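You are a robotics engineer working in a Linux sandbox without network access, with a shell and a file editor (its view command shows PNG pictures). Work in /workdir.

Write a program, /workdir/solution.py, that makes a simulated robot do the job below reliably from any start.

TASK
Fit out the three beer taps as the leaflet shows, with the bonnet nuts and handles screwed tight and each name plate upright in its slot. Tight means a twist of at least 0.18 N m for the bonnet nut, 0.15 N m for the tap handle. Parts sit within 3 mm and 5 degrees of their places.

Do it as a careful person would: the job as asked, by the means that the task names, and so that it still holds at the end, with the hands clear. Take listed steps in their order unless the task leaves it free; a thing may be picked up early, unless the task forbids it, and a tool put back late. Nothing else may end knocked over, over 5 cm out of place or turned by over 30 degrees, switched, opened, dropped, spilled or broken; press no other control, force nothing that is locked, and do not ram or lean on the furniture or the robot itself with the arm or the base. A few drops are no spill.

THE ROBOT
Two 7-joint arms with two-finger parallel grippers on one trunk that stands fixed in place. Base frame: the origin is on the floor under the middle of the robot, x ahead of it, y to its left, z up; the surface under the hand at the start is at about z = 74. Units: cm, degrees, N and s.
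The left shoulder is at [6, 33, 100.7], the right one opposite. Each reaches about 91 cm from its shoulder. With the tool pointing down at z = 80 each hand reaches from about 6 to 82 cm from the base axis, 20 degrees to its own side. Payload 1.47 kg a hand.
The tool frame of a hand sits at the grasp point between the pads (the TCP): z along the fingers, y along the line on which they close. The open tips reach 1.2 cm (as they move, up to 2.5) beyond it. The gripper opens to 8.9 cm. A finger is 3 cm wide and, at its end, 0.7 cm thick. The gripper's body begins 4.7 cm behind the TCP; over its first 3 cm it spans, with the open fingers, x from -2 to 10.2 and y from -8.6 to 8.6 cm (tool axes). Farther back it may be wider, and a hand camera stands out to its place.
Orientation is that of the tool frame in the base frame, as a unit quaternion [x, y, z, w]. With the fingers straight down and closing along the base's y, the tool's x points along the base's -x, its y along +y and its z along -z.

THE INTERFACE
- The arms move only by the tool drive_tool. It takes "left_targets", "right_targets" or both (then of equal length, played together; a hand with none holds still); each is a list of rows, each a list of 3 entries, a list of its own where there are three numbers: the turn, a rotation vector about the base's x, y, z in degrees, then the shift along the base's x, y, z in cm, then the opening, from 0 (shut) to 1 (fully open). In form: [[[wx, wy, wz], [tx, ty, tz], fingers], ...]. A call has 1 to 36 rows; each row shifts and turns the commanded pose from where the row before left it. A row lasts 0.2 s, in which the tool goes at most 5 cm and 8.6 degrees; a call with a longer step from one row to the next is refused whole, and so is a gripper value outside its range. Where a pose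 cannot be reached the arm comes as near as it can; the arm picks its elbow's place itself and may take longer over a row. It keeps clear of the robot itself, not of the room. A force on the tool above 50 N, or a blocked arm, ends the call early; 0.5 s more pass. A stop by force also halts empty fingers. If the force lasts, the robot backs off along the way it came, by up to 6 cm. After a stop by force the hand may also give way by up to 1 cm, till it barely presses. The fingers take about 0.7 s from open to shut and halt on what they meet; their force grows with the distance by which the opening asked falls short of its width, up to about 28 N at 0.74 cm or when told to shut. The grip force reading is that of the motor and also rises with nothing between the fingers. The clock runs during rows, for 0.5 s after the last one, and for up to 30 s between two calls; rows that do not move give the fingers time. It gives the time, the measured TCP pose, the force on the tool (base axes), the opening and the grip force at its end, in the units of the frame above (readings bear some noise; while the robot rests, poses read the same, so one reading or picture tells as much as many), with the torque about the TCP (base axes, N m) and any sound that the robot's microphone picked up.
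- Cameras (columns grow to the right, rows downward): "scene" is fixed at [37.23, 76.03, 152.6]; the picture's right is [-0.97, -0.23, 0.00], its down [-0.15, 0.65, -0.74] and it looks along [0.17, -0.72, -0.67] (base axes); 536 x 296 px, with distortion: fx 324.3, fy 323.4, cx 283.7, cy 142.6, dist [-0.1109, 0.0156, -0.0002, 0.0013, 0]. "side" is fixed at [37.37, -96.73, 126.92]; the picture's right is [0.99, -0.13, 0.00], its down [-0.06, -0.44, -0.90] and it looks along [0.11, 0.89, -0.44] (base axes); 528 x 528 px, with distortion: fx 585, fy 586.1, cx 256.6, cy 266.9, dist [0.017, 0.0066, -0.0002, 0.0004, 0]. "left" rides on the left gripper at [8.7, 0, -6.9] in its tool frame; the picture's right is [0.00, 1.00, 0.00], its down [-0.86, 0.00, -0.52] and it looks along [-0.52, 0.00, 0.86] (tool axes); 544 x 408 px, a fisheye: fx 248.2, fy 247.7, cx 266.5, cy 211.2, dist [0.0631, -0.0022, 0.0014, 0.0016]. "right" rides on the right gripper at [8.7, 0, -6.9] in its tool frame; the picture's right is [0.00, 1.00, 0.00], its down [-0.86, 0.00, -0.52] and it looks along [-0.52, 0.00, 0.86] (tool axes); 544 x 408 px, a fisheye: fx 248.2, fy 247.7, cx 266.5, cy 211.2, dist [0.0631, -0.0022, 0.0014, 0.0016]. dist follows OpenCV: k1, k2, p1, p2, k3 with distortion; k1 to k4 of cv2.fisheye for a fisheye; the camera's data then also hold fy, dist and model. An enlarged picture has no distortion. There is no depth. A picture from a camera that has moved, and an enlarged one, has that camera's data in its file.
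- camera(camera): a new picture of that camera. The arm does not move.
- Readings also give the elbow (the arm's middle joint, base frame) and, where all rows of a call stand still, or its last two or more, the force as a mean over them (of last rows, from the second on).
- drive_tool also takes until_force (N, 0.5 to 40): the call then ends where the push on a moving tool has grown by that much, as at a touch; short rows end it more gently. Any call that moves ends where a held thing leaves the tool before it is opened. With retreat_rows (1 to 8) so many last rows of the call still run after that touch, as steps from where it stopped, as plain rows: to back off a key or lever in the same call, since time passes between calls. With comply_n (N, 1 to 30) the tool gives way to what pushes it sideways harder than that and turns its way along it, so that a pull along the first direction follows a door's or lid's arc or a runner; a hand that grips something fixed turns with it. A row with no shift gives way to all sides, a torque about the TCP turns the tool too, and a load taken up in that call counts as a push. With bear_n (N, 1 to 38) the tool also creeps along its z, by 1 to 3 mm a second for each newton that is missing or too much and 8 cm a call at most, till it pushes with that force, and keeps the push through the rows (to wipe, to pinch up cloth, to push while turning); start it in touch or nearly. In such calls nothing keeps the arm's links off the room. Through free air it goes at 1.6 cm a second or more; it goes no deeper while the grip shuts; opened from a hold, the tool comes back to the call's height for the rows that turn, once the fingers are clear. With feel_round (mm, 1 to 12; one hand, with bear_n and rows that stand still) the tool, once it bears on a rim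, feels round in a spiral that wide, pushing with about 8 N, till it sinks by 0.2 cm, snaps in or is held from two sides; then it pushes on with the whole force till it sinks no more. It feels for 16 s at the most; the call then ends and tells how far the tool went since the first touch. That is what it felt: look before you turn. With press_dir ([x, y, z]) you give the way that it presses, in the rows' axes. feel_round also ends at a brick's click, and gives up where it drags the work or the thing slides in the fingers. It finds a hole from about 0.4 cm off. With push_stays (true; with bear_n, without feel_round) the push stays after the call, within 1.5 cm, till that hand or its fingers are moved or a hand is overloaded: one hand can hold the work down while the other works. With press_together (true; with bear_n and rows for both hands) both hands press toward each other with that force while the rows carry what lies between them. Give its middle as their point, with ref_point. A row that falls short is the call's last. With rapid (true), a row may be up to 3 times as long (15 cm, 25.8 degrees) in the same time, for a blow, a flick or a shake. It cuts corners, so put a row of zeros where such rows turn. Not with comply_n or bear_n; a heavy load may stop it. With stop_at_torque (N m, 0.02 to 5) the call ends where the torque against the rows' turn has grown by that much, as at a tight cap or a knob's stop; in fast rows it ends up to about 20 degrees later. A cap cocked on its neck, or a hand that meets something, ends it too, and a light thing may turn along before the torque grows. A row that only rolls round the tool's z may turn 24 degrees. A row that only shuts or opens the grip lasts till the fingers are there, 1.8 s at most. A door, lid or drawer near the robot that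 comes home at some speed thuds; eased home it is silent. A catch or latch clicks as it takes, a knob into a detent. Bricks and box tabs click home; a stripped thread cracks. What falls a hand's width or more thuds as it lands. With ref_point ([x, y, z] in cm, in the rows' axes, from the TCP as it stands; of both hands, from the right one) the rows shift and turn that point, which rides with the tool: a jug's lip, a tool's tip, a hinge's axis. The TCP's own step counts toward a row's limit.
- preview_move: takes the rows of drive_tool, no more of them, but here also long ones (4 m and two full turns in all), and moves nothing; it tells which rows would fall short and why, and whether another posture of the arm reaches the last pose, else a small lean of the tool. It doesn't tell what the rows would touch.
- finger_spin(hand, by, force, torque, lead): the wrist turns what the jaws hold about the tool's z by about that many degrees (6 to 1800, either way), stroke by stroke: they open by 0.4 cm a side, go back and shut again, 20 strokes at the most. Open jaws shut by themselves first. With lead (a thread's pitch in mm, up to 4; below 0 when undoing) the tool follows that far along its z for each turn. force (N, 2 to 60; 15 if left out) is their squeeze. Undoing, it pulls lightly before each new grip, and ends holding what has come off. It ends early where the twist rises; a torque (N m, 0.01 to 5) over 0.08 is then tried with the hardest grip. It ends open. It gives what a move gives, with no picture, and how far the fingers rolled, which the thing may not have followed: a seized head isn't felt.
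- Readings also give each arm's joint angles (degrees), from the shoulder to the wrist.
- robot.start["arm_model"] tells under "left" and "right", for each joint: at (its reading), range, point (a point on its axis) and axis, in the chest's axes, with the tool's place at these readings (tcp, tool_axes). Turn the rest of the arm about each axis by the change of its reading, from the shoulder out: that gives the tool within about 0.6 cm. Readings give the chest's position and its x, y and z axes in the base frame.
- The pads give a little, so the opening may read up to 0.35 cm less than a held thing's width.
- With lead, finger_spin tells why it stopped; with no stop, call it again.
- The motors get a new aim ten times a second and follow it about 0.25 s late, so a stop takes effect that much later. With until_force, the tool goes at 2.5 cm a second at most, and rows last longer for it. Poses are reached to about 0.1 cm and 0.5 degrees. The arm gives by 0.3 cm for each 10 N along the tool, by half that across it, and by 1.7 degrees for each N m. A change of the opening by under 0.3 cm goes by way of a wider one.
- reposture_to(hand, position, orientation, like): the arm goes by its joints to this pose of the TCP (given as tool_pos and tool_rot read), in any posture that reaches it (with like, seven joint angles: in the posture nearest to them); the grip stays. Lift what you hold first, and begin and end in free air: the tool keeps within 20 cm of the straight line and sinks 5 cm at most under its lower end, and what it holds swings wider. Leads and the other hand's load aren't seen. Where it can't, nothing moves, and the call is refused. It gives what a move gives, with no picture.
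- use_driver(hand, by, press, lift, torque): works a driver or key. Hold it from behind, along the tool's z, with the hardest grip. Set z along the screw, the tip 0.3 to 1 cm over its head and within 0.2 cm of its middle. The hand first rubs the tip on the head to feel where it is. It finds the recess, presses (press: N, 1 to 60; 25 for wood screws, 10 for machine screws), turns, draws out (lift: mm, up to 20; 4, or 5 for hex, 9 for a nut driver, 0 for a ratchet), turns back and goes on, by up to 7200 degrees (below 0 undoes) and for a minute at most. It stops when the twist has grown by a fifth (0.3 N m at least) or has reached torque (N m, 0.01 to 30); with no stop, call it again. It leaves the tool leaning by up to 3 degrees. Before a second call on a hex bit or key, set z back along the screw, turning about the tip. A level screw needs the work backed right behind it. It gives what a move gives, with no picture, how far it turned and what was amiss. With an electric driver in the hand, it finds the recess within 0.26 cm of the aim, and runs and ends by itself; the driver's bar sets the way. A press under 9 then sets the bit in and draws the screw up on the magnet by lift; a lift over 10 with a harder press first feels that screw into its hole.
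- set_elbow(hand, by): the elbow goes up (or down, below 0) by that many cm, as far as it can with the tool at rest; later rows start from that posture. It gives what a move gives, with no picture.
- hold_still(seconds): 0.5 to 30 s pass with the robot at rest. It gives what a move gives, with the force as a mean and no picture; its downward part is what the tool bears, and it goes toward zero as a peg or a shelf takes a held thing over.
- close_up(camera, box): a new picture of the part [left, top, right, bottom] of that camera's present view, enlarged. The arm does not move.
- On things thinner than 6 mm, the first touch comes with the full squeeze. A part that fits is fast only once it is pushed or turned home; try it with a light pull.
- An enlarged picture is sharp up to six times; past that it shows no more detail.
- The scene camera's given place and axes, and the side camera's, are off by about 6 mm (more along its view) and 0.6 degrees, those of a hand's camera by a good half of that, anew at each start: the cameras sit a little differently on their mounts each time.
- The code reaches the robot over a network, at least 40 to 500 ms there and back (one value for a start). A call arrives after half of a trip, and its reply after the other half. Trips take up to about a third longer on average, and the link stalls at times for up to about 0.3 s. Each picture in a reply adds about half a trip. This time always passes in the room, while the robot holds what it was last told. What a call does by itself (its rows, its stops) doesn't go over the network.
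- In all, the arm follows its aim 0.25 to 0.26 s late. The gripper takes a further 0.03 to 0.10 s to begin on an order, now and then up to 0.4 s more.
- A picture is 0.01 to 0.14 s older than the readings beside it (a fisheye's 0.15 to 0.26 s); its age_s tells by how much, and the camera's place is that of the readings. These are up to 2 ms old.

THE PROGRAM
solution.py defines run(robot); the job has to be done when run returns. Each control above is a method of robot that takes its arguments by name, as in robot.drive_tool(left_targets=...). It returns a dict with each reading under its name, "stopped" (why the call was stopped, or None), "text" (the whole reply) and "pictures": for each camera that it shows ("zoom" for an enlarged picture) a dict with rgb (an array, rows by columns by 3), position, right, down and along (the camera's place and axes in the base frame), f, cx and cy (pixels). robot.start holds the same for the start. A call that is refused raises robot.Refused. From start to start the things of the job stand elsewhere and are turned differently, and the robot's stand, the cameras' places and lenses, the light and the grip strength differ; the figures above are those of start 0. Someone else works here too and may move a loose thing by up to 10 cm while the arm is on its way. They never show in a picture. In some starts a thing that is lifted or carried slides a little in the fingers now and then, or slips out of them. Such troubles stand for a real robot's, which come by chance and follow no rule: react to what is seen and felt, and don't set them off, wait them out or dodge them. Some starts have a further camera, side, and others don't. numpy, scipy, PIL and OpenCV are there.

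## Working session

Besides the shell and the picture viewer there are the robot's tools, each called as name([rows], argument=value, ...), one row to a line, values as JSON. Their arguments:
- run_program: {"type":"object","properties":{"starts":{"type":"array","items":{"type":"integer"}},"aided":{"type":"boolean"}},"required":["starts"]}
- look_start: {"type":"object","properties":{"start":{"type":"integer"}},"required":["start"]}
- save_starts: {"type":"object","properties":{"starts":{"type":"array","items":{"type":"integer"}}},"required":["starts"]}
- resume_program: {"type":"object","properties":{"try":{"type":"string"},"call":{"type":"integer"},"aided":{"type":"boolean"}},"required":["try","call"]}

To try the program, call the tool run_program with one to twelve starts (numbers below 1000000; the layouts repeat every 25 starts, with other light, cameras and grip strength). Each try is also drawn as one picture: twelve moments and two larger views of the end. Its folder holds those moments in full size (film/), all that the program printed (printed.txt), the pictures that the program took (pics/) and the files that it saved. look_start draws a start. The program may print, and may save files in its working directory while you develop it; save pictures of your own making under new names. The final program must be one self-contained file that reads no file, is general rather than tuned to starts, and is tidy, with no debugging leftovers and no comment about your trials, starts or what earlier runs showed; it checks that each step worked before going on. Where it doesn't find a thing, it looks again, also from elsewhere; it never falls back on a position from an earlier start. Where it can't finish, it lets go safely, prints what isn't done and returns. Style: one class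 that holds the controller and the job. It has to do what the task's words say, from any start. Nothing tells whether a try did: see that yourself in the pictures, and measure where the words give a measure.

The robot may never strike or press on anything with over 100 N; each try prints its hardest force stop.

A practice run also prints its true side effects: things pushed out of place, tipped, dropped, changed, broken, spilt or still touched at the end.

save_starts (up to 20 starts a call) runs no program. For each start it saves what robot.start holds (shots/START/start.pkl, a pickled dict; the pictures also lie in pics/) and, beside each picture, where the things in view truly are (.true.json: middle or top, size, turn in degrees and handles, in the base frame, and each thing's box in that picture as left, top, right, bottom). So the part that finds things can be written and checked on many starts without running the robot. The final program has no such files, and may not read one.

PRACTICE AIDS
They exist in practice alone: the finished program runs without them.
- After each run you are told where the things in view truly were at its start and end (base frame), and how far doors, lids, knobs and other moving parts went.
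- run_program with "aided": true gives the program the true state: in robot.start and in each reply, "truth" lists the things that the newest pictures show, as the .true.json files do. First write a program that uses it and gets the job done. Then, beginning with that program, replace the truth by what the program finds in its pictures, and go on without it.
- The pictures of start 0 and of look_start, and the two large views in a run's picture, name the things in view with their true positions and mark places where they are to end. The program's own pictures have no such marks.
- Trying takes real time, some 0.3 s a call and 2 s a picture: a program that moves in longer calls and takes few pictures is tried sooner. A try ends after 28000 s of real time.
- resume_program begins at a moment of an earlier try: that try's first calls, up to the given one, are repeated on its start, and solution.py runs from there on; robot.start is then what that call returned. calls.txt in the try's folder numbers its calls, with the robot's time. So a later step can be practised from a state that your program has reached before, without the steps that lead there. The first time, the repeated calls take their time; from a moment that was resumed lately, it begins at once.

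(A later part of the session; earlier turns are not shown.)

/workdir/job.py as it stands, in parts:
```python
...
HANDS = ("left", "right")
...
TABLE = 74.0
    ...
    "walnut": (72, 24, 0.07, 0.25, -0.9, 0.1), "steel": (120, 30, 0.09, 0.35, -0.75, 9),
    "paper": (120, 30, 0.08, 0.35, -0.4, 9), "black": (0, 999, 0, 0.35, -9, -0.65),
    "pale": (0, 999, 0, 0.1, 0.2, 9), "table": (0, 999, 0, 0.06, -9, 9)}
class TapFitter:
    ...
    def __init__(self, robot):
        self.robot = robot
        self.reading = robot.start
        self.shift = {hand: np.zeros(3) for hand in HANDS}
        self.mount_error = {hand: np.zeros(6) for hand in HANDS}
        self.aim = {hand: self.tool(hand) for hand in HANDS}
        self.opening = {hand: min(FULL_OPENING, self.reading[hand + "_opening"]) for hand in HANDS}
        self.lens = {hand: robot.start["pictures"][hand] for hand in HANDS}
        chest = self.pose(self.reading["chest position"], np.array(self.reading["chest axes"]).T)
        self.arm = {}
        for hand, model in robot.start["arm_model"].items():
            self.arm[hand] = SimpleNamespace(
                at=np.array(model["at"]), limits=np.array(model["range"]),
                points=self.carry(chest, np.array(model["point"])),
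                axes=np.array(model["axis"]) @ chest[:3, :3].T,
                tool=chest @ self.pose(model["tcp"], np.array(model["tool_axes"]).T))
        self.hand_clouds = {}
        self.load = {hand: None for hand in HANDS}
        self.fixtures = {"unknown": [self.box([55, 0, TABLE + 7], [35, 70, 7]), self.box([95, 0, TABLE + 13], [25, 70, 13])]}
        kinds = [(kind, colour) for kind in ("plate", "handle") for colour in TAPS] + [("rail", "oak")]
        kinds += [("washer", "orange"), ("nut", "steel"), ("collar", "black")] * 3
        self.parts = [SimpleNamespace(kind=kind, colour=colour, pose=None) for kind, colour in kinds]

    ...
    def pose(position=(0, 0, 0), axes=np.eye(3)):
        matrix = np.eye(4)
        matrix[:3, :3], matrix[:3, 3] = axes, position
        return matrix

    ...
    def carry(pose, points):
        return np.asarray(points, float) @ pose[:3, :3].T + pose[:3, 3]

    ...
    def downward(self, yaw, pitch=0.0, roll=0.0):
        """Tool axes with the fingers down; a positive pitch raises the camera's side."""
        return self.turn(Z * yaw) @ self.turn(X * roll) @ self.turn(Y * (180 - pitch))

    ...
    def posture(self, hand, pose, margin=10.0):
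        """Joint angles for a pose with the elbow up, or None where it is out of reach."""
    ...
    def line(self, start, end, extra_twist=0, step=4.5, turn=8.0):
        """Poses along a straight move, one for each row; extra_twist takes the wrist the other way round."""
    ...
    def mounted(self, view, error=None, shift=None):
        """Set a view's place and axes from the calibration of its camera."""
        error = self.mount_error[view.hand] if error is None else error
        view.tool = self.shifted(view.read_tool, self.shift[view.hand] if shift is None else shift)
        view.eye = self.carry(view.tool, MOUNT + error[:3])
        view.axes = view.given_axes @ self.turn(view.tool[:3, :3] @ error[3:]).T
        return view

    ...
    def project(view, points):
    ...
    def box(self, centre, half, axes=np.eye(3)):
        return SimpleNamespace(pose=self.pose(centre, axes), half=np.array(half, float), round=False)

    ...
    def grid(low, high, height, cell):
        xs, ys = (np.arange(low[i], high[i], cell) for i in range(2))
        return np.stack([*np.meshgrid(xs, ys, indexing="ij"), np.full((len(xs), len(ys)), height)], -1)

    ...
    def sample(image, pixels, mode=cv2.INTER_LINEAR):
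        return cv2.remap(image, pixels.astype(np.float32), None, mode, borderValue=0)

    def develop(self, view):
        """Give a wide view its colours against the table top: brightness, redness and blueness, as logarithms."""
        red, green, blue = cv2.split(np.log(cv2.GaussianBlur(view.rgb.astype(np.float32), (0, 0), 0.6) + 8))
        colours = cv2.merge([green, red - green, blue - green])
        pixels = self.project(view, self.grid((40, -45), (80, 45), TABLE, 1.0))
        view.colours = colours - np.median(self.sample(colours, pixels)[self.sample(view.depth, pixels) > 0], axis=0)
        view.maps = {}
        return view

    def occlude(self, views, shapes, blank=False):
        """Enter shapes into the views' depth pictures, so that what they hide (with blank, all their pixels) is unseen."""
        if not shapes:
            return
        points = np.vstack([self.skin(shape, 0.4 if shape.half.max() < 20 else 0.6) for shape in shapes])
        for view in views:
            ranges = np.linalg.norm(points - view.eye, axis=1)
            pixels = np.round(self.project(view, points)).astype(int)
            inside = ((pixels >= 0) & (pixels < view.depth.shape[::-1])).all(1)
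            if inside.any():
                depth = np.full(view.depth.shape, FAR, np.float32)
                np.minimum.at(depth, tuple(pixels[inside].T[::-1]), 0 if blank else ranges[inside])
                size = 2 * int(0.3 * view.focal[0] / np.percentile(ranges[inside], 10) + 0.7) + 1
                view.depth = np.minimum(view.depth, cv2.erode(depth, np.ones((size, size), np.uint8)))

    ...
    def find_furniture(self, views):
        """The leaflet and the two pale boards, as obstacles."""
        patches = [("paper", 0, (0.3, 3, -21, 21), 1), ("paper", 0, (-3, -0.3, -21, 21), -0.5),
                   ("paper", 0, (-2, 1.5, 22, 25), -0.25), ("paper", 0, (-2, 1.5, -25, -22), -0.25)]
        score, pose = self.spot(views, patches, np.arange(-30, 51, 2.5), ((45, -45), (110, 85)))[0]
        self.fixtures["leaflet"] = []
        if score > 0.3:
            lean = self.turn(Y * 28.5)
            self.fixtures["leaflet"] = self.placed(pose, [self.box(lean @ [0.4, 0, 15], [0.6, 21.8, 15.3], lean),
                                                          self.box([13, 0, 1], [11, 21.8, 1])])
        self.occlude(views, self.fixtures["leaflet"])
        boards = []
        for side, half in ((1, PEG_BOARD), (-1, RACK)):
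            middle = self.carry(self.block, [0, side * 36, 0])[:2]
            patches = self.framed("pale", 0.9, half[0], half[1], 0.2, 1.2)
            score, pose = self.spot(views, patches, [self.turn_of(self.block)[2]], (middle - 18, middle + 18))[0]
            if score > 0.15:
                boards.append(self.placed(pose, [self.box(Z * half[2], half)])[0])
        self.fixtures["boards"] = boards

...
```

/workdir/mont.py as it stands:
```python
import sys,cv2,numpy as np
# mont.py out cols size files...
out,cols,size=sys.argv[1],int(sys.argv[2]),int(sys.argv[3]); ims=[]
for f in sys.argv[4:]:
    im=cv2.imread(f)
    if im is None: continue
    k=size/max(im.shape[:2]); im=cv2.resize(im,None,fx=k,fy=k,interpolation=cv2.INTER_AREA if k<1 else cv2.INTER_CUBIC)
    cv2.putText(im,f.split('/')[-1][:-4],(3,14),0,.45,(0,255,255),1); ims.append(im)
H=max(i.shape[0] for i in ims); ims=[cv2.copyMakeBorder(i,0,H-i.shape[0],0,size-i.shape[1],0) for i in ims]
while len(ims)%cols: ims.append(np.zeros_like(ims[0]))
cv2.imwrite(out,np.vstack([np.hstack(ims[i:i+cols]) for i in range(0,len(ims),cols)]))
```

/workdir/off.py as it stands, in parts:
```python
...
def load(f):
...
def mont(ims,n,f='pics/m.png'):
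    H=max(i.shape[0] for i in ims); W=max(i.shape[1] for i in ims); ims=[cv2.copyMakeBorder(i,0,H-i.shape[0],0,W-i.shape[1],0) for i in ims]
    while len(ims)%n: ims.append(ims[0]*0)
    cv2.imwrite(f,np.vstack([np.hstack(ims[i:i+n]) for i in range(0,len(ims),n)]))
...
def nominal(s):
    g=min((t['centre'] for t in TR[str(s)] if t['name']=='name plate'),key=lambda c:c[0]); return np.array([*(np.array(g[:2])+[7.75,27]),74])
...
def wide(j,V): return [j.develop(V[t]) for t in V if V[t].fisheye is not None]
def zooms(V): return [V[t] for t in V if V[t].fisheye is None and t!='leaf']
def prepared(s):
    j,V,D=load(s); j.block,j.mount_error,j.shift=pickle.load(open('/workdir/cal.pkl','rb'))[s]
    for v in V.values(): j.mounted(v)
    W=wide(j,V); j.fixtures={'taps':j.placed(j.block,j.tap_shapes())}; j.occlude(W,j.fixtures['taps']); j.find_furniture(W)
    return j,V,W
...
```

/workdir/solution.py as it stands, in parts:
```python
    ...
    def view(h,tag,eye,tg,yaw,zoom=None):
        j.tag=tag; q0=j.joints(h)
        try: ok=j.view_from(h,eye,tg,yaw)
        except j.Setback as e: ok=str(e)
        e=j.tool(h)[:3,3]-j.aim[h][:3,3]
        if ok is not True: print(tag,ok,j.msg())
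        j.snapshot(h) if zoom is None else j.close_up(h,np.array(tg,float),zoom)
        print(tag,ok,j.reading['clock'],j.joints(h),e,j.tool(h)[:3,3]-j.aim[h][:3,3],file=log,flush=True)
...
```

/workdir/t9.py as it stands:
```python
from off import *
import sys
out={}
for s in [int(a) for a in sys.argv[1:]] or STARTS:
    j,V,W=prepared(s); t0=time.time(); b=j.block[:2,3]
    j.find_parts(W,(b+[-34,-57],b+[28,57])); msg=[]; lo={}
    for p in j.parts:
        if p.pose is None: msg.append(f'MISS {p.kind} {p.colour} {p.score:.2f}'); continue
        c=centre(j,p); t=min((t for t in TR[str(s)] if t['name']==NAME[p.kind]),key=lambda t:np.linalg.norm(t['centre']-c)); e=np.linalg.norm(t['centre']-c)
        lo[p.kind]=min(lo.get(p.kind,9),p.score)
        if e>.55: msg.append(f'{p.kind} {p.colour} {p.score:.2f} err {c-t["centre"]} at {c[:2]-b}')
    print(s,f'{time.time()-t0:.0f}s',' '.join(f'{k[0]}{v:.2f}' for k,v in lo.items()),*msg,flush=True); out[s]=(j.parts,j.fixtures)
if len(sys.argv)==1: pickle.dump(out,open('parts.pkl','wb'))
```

View /workdir/pics/m.png

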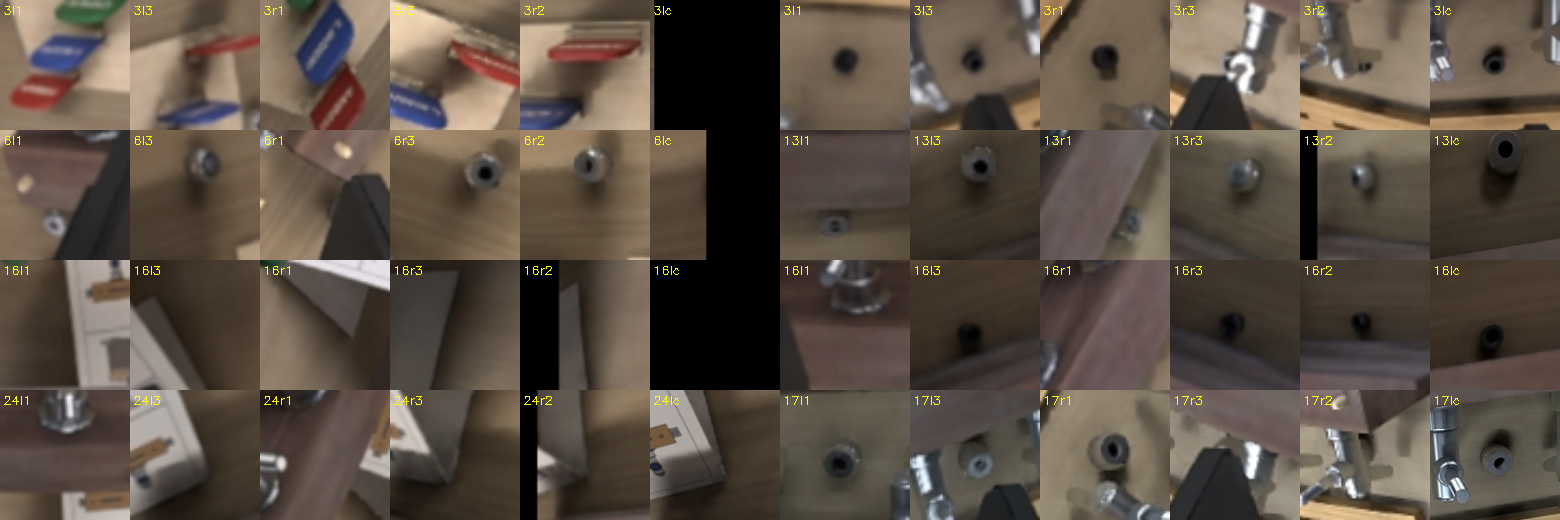

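```bash
cd /workdir && python3 - <<'E'
s=open('job.py').read()
s=s.replace('"black": (0, 999, 0, 0.35, -9, -0.65)','"black": (115, 55, 0.05, 0.4, -9, -0.6)')
s=s.replace("self.box([13, 0, 1], [11, 21.8, 1])","self.box([12, 0, 0.2], [12.5, 23.2, 0.2])")
a=s.index("    def develop(self, view):"); b=s.index("    def occlude(")
s=s[:a]+'''    def develop(self, view):
        """Give a view its colours against the table top: brightness, redness and blueness, as logarithms."""
        red, green, blue = cv2.split(np.log(cv2.GaussianBlur(view.rgb.astype(np.float32), (0, 0), 0.6) + 8))
        colours = cv2.merge([green, red - green, blue - green])
        pixels = self.project(view, self.grid((40, -45), (80, 45), TABLE, 1.0))
        table = self.sample(colours, pixels)[self.sample(view.depth, pixels) > 0]
        if view.fisheye is not None and view.eye[2] > 105 and len(table) > 800:
            self.table_colours[view.hand].append(np.median(table, axis=0))
        view.colours, view.maps = colours - np.median(self.table_colours[view.hand][-5:], axis=0), {}
        return view

'''+s[b:]
s=s.replace("        self.hand_clouds = {}\n","        self.table_colours = {hand: [] for hand in HANDS}\n        self.hand_clouds = {}\n")
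open('job.py','w').write(s)
s=open('off.py').read()
s=s.replace("W=wide(j,V); j.fixtures={'taps'","W=wide(j,V)+[j.develop(v) for v in zooms(V)]; j.fixtures={'taps'")
open('off.py','w').write(s)
E
cat > t10.py <<'E'
from off import *
for s in (0,5,13):
    j,V,D=load(s); wide(j,V); print(j.table_colours['left'][0],np.array(j.table_colours['left'])[:,0],np.array(j.table_colours['right'])[:,0])
    for t in V: print(t,np.round(np.median(V[t].rgb[...,1][V[t].depth>0])),end=' ')
    print()
E
python3 t10.py; python3 t9.py
```

```text
[ 4.67  0.18 -0.24] [4.67 4.8  4.7  4.6  4.69] [4.7  4.79 4.81 4.8  4.8 ]
ls 104.0 rs 106.0 r0 107.0 l1 121.0 l3 106.0 leaf 112.0 l2 110.0 lc 92.0 lb 101.0 la 103.0 l0 117.0 r2 115.0 r3 116.0 rc 109.0 rb 116.0 ra 105.0 r1 115.0 
[ 4.72  0.09 -0.16] [4.72 4.82 4.77 4.66 4.73] [4.74 4.83 4.76 4.82 4.8 ]
ls 112.0 rs 108.0 r0 114.0 l1 123.0 l3 112.0 leaf 126.0 l2 116.0 lc 96.0 lb 98.0 la 112.0 l0 123.0 r2 116.0 r3 122.0 rc 112.0 rb 120.0 ra 115.0 r1 115.0 
[ 4.62  0.12 -0.17] [4.62 4.6  4.56 4.59 4.47] [4.8  4.82 4.83 4.84 4.84]
ls 101.0 rs 120.0 r0 118.0 l1 97.0 l3 90.0 leaf 102.0 l2 103.0 lc 77.0 lb 92.0 la 98.0 l0 95.0 r2 123.0 r3 124.0 rc 111.0 rb 110.0 ra 100.0 r1 122.0 
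0 16s p0.98 h0.78 r0.74 w0.75 n0.78 c0.63 handle green 0.84 err [-0.08 -0.08 -0.85] at [ 3. 30.]
1 12s p0.97 h0.75 r0.74 w0.78 n0.68 c0.64 handle blue 0.75 err [ 0.68  0.37 -0.06] at [ 4.79 21.84]
2 14s p1.02 h0.85 r0.78 w0.81 n0.70 c0.55
3 12s p1.01 h0.80 r0.80 w0.69 n0.82 c0.81
4 12s p0.94 h0.78 r0.78 w0.76 n0.75 c0.76
5 12s p0.96 h0.80 r0.74 w0.83 n0.68 c0.66
6 11s p1.02 h0.83 r0.71 w0.77 n0.71 c0.61
7 11s p0.99 h0.78 r0.72 w0.80 n0.81 c0.64 handle red 0.78 err [ 0.48 -0.09  0.94] at [-2.   44.72]
8 12s p1.03 h0.76 r0.79 w0.72 n0.72 c0.58
9 12s p1.02 h0.78 r0.79 w0.73 n0.74 c0.64
10 12s p0.79 h0.78 r0.67 w0.85 n0.76 c0.69 handle red 0.78 err [-0.38 -0.1  -0.86] at [-7.16 29.71]
11 13s p1.01 h0.81 r0.76 w0.81 n0.83 c0.59
12 13s p1.02 h0.83 r0.79 w0.80 n0.73 c0.66
13 12s p0.95 h0.84 r0.76 w0.70 n0.67 c0.68 plate blue 0.95 err [-0.35  0.53  0.  ] at [ -3.  -31.5]
14 12s p0.87 h0.82 r0.78 w0.84 n0.64 c0.72
15 12s p1.03 h0.85 r0.75 w0.75 n0.67 c0.65
16 12s p1.01 h0.82 r0.75 w0.73 n0.64 c0.69
17 12s p1.04 h0.83 r0.78 w0.83 n0.47 c0.70
18 13s p0.95 h0.85 r0.69 w0.80 n0.60 c0.72
19 13s p0.95 h0.82 r0.74 w0.68 n0.70 c0.63
20 13s p1.03 h0.81 r0.71 w0.75 n0.56 c0.62
22 15s p1.02 h0.78 r0.76 w0.71 n0.61 c0.58
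23 14s p0.95 h0.80 r0.76 w0.77 n0.40 c0.62
24 12s p0.87 h0.84 r0.76 w0.77 n0.56 c0.69
```

```bash
cd /workdir && python3 mont.py pics/m.png 6 300 runs/008_start0/pics/0{06,07,11,12,16,17,18,19,23,24,25,26}_zoom.png runs/007_start0/pics/0{06,07,12,18,24,36}_zoom.png runs/009_start0/pics/{064,081,098,110}_zoom.png runs/01[456]_start0/pics/*zoom.png | head; ls runs/01[456]_start0/pics/*zoom.png | wc -l
```

```text
11
```

View /workdir/pics/m.png

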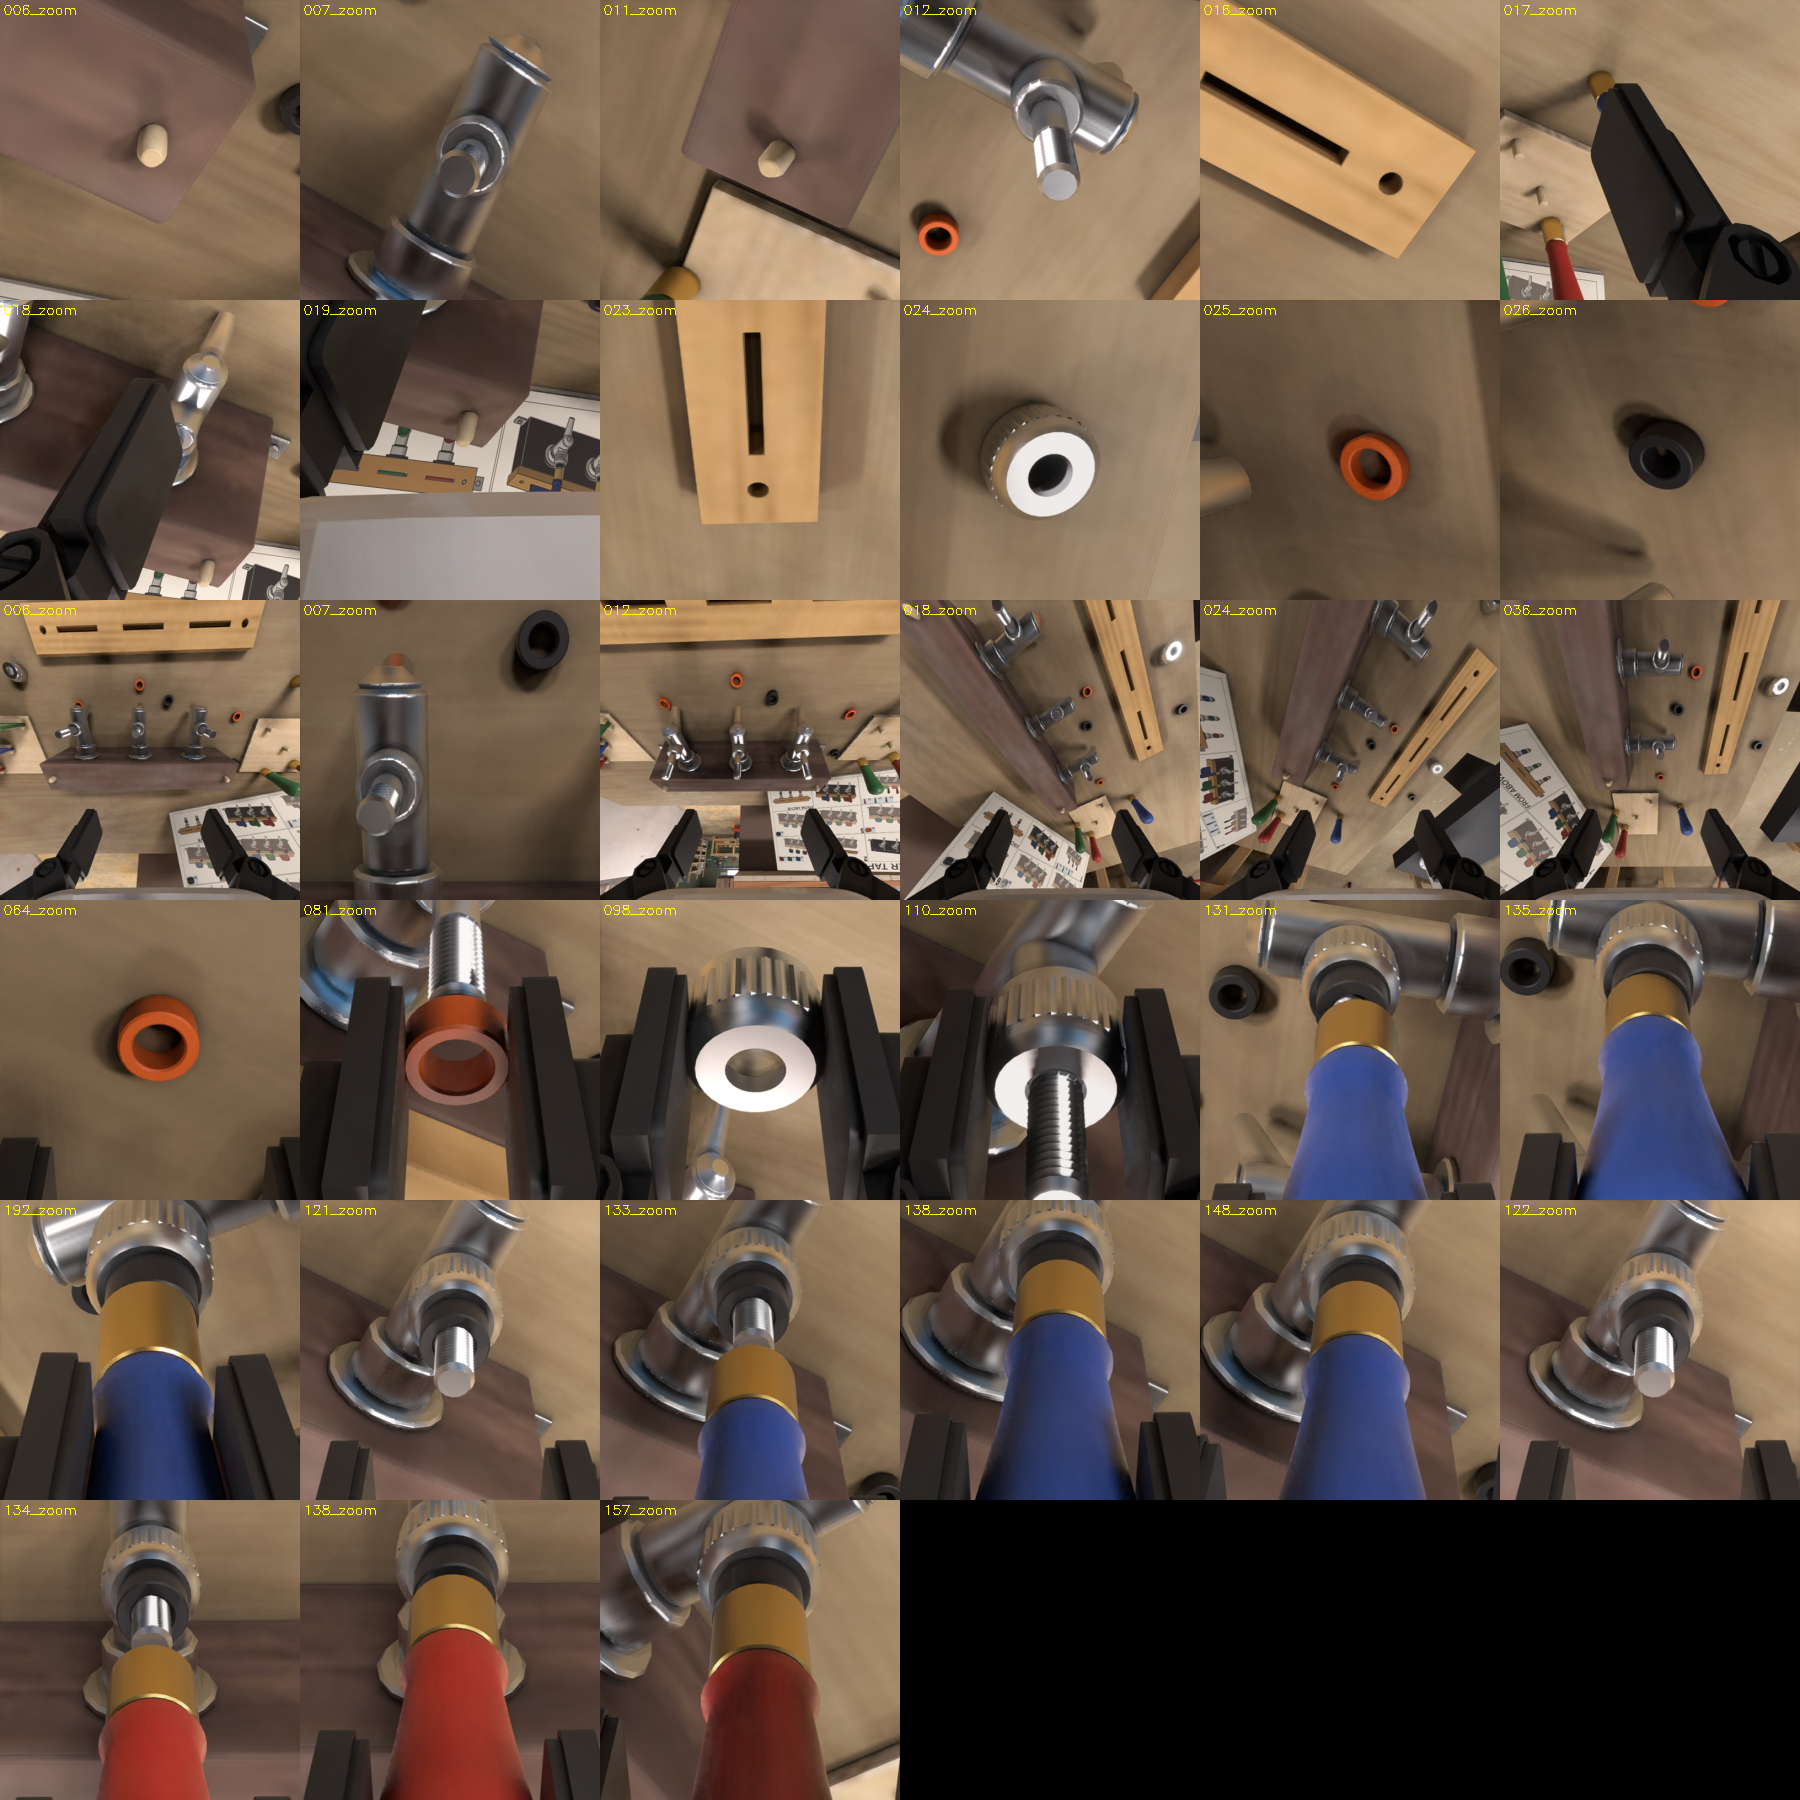

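```bash
cd /workdir && cat > t10.py <<'E'
from off import *
ims=[]
for s,t in((0,'l1'),(0,'lc'),(18,'rc'),(4,'rb')):
    j,V,D=load(s); j.block,j.mount_error,j.shift=pickle.load(open('cal.pkl','rb'))[s]; v=j.mounted(V[t])
    for side in(1,-1):
        zz,xx=np.mgrid[2.5:-4.5:-1/60,-2.5:2.5:1/60]; P=j.carry(v.tool,np.stack([xx,0*xx+side*v.opening/2,zz],-1))
        im=(255*(j.sample(v.rgb,j.project(v,P))[...,::-1]/255.)**.45).astype(np.uint8)
        for x in(-1.5,-1,0,1,1.5): cv2.line(im,(int((x+2.5)*60),0),(int((x+2.5)*60),420),(0,200,200),1)
        for z in(1.2,0,-1,-2,-3): cv2.line(im,(0,int((2.5-z)*60)),(300,int((2.5-z)*60)),(0,200,0),1)
        ims.append(im)
mont(ims,4)
for z in(76.7,86,90,94,97):
    r=[]
    for y in(33,10,0,-10,-20):
        x=40
        while x<100 and j.posture('left',j.pose([x,y,z],j.downward(90))) is not None: x+=.5
        r.append(x)
    print(z,r)
print(j.arm['left'].limits,j.arm['right'].limits,j.arm['left'].points)
E
python3 t10.py
```

```text
76.7 [78.0, 74.5, 70.0, 64.0, 55.0]
86 [77.5, 73.5, 69.0, 63.0, 53.5]
90 [76.5, 72.5, 68.5, 62.0, 52.5]
94 [75.5, 71.5, 67.0, 60.5, 51.0]
97 [74.5, 70.5, 66.0, 59.5, 49.5]
[[-175.  175.]
 [-116.  118.]
 [-175.  175.]
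 [  -3.  181.]
 [-175.  175.]
 [ -95.  178.]
 [-175.  175.]] [[-175.  175.]
 [-116.  118.]
 [-175.  175.]
 [  -3.  181.]
 [-175.  175.]
 [ -95.  178.]
 [-175.  175.]] [[  6.01  32.99 100.7 ]
 [  6.01  32.99 100.7 ]
 [  1.14  36.2  129.41]
 [  5.16  32.98 130.45]
 [ 32.66  11.15 129.74]
 [ 32.66  11.15 129.74]
 [ 38.63   6.45 120.04]]
```

View /workdir/pics/m.png

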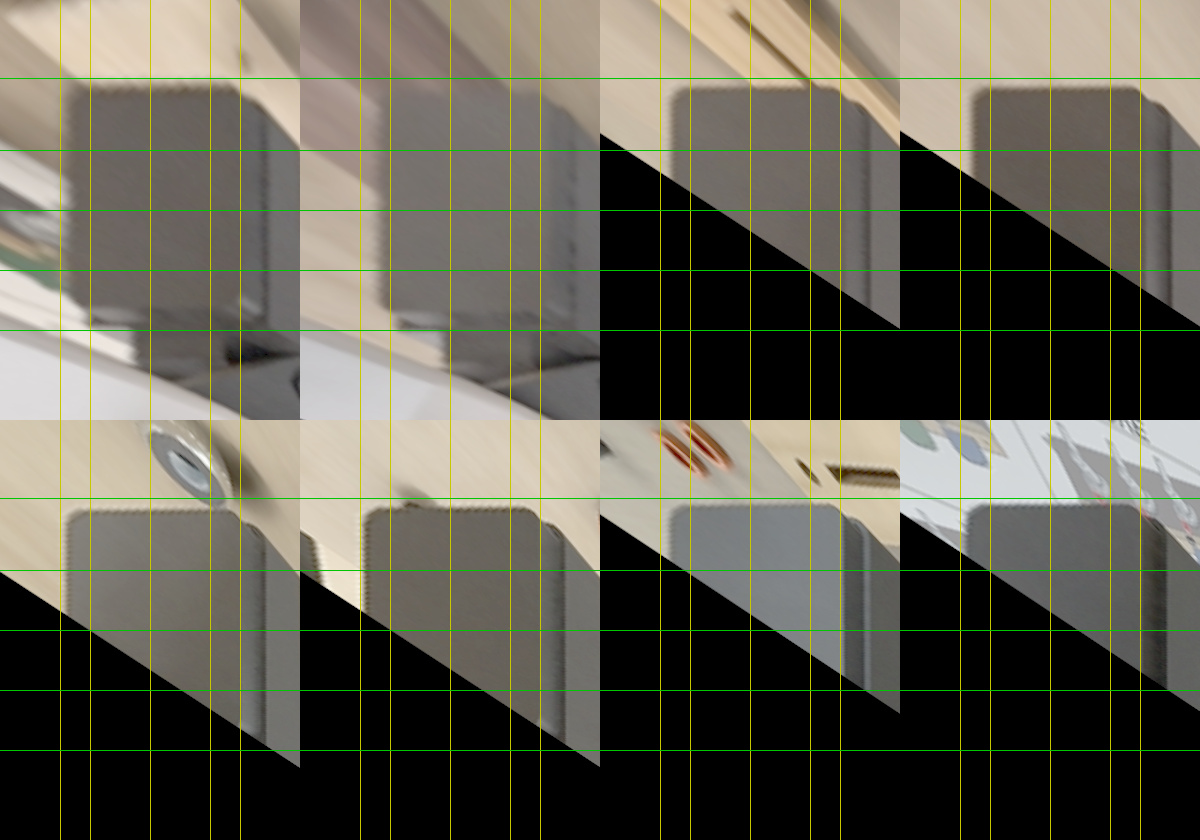

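```bash
cd /workdir && cat dev2.py | head -60; grep -h -i -A2 "sank\|went since\|leaves\|torque" runs/0{09,10,11,12,13,14,15,16}_start0/printed.txt | cut -c1-330 | sort | uniq | awk 'NR%6==0' | head -14
```

```text
import sys; sys.path.insert(0,'/workdir')
from lib import *
np.set_printoptions(suppress=True,precision=2,linewidth=200)
Z=[0,0,0]
class D2(Dev):
    def __init__(s,robot):
        Dev.__init__(s,robot); s.cmd={h:s.pose(h) for h in('left','right')}; s.L=np.zeros(3)
    def drive(s,h,rows,**kw):
        rows=[[list(map(float,a)),list(map(float,b)),float(c)] for a,b,c in rows]
        r=s.upd(s.r.drive_tool(**{h+'_targets':rows},**kw)); s.op[h]=rows[-1][2]
        p,R=s.cmd[h]
        for w,t,o in rows: p=p+t; R=Rot.from_rotvec(w,degrees=True)*R
        s.cmd[h]=(p,R)
        if r['stopped'] or 'bear_n' in kw or 'comply_n' in kw: s.cmd[h]=s.pose(h)
        return r
    def move(s,h,p,R=None,op=None,step=4.5,turn=8.,**kw):
        p0,R0=s.cmd[h]; R=R0 if R is None else R
        if op is not None: s.op[h]=op
        d=np.array(p,float)-p0; w=(R*R0.inv()).as_rotvec(degrees=True)
        n=int(max(1,np.ceil(np.linalg.norm(d)/step),np.ceil(np.linalg.norm(w)/turn)))
        rows=[[w/n,d/n,s.op[h]]]*n
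        for i in range(0,n,36):
            r=s.drive(h,rows[i:i+36],**kw)
            if r['stopped']: break
        return r
    def grip(s,h,op): return s.drive(h,[[Z,Z,op]])
    def msg(s): return [l for l in s.last['text'].split('\n') if not l.startswith(('left_','right_','chest','clock','left joints','right joints'))]
    def st(s,h,tag):
        p,Rr=s.pose(h); l=s.last; print(tag,l['clock'],(p-s.L).round(2),(Rr*DOWN.inv()).as_rotvec(degrees=True).round(1),'F',l[h+'_force'],'T',l[h+'_wrist_torque'],l[h+'_opening'],l[h+'_gripper_force'],l[h+'_joint angles'][6],'' if not l['stopped'] else l['stopped'][25:90])
    def tr(s,name,near,rad=8,cam='scene'):
        for t in s.r.camera(camera=cam)['truth']:
            if name in t['name'] and np.linalg.norm(np.array(t['centre'])-near)<rad: print('     truth',t['name'],t['centre'],t['yaw'],t['tilt'],t['foot_top_z']); return t
['the left tool went since the first touch: [-0.06, 0.0, -2.97]', 'stopped in row 2 (left hand): it sank and bears again, or is held from two sides; the commanded pose is now the measured one']
bear t 144.1 [56.94, 11.11, 85.53] [-0.259, 0.966, 0.0, 0.0] F [-5.0, -0.4, 4.0] T [0.01, 0.11, 0.02] op 2.63 27.7 J [18.2, 23.2, 5.6, 105.7, -2.8, 51.3, -124.8] None
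feel 38.1 [ 0.    0.09 -4.85] [-0.4  0.2  0.3] F [-1.0, -0.7, -0.2] elb [19.98, 23.11, 125.32] stopped in row 5 (left hand): it sank and bears again, or is
over 213.5 [-1.300e-01  1.000e-02  9.658e+01] [  0.    0.4 -79.9] F [0.0, -0.5, -0.4] T [0.02, 0.01, 0.02] 2.76 28.7 121.2 
right_wrist_torque: [0.0, 0.01, -0.03]
stroke 270 224.0 [ 0.14  0.16 94.29] [-0.5  0.   8.7] F [-0.5, 0.5, 2.6] T [-0.11, -0.01, -0.04] 2.71 11.8 -144.4 
```

```bash
cd /workdir && cat > t10.py <<'E'
from off import *
ims=[]; C=pickle.load(open('cal.pkl','rb'))
for s,t,dx,dy in((0,'r1',-7.75,-27),(1,'r1',-7.75,-27),(10,'r1',-7.75,-27),(2,'r1',-7.75,-27),(0,'r0',2.25,-37)):
    j,V,D=load(s); j.block,j.mount_error,j.shift=C[s]; v=j.mounted(V[t]); b=nominal(s)
    zz,yy=np.mgrid[8:-1:-1/35,4.5:-4.5:-1/35]; P=b+np.stack([0*yy+dx-.25,yy+dy,zz],-1)
    im=j.sample(v.rgb,j.project(v,P),cv2.INTER_CUBIC)[...,::-1].copy()
    for y in(-3,3): cv2.line(im,(int((4.5-y)*35),0),(int((4.5-y)*35),420),(0,200,200),1)
    for z in(.6,2,6.6): cv2.line(im,(0,int((8-z)*35)),(400,int((8-z)*35)),(0,200,200),1)
    ims.append(im)
for s,t,y in((0,'lb',10),(0,'rb',-10),(4,'lb',10),(6,'rb',-10),(18,'lb',10)):
    j,V,D=load(s); j.block,j.mount_error,j.shift=C[s]; v=j.mounted(V[t])
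    zz,xx=np.mgrid[8:-1:-1/35,-14:-5:1/35]; P=j.carry(j.block,np.stack([xx,0*xx+y,zz],-1))
    im=j.sample(v.rgb,j.project(v,P),cv2.INTER_CUBIC)[...,::-1].copy()
    for x in(-12,-11,-10,-9): cv2.line(im,(int((14+x)*35),0),(int((14+x)*35),420),(0,200,200),1)
    for z in(0,1.6,3): cv2.line(im,(0,int((8-z)*35)),(400,int((8-z)*35)),(0,200,200),1)
    ims.append(im)
mont(ims,5)
E
python3 t10.py
```

```text
(no output)
```

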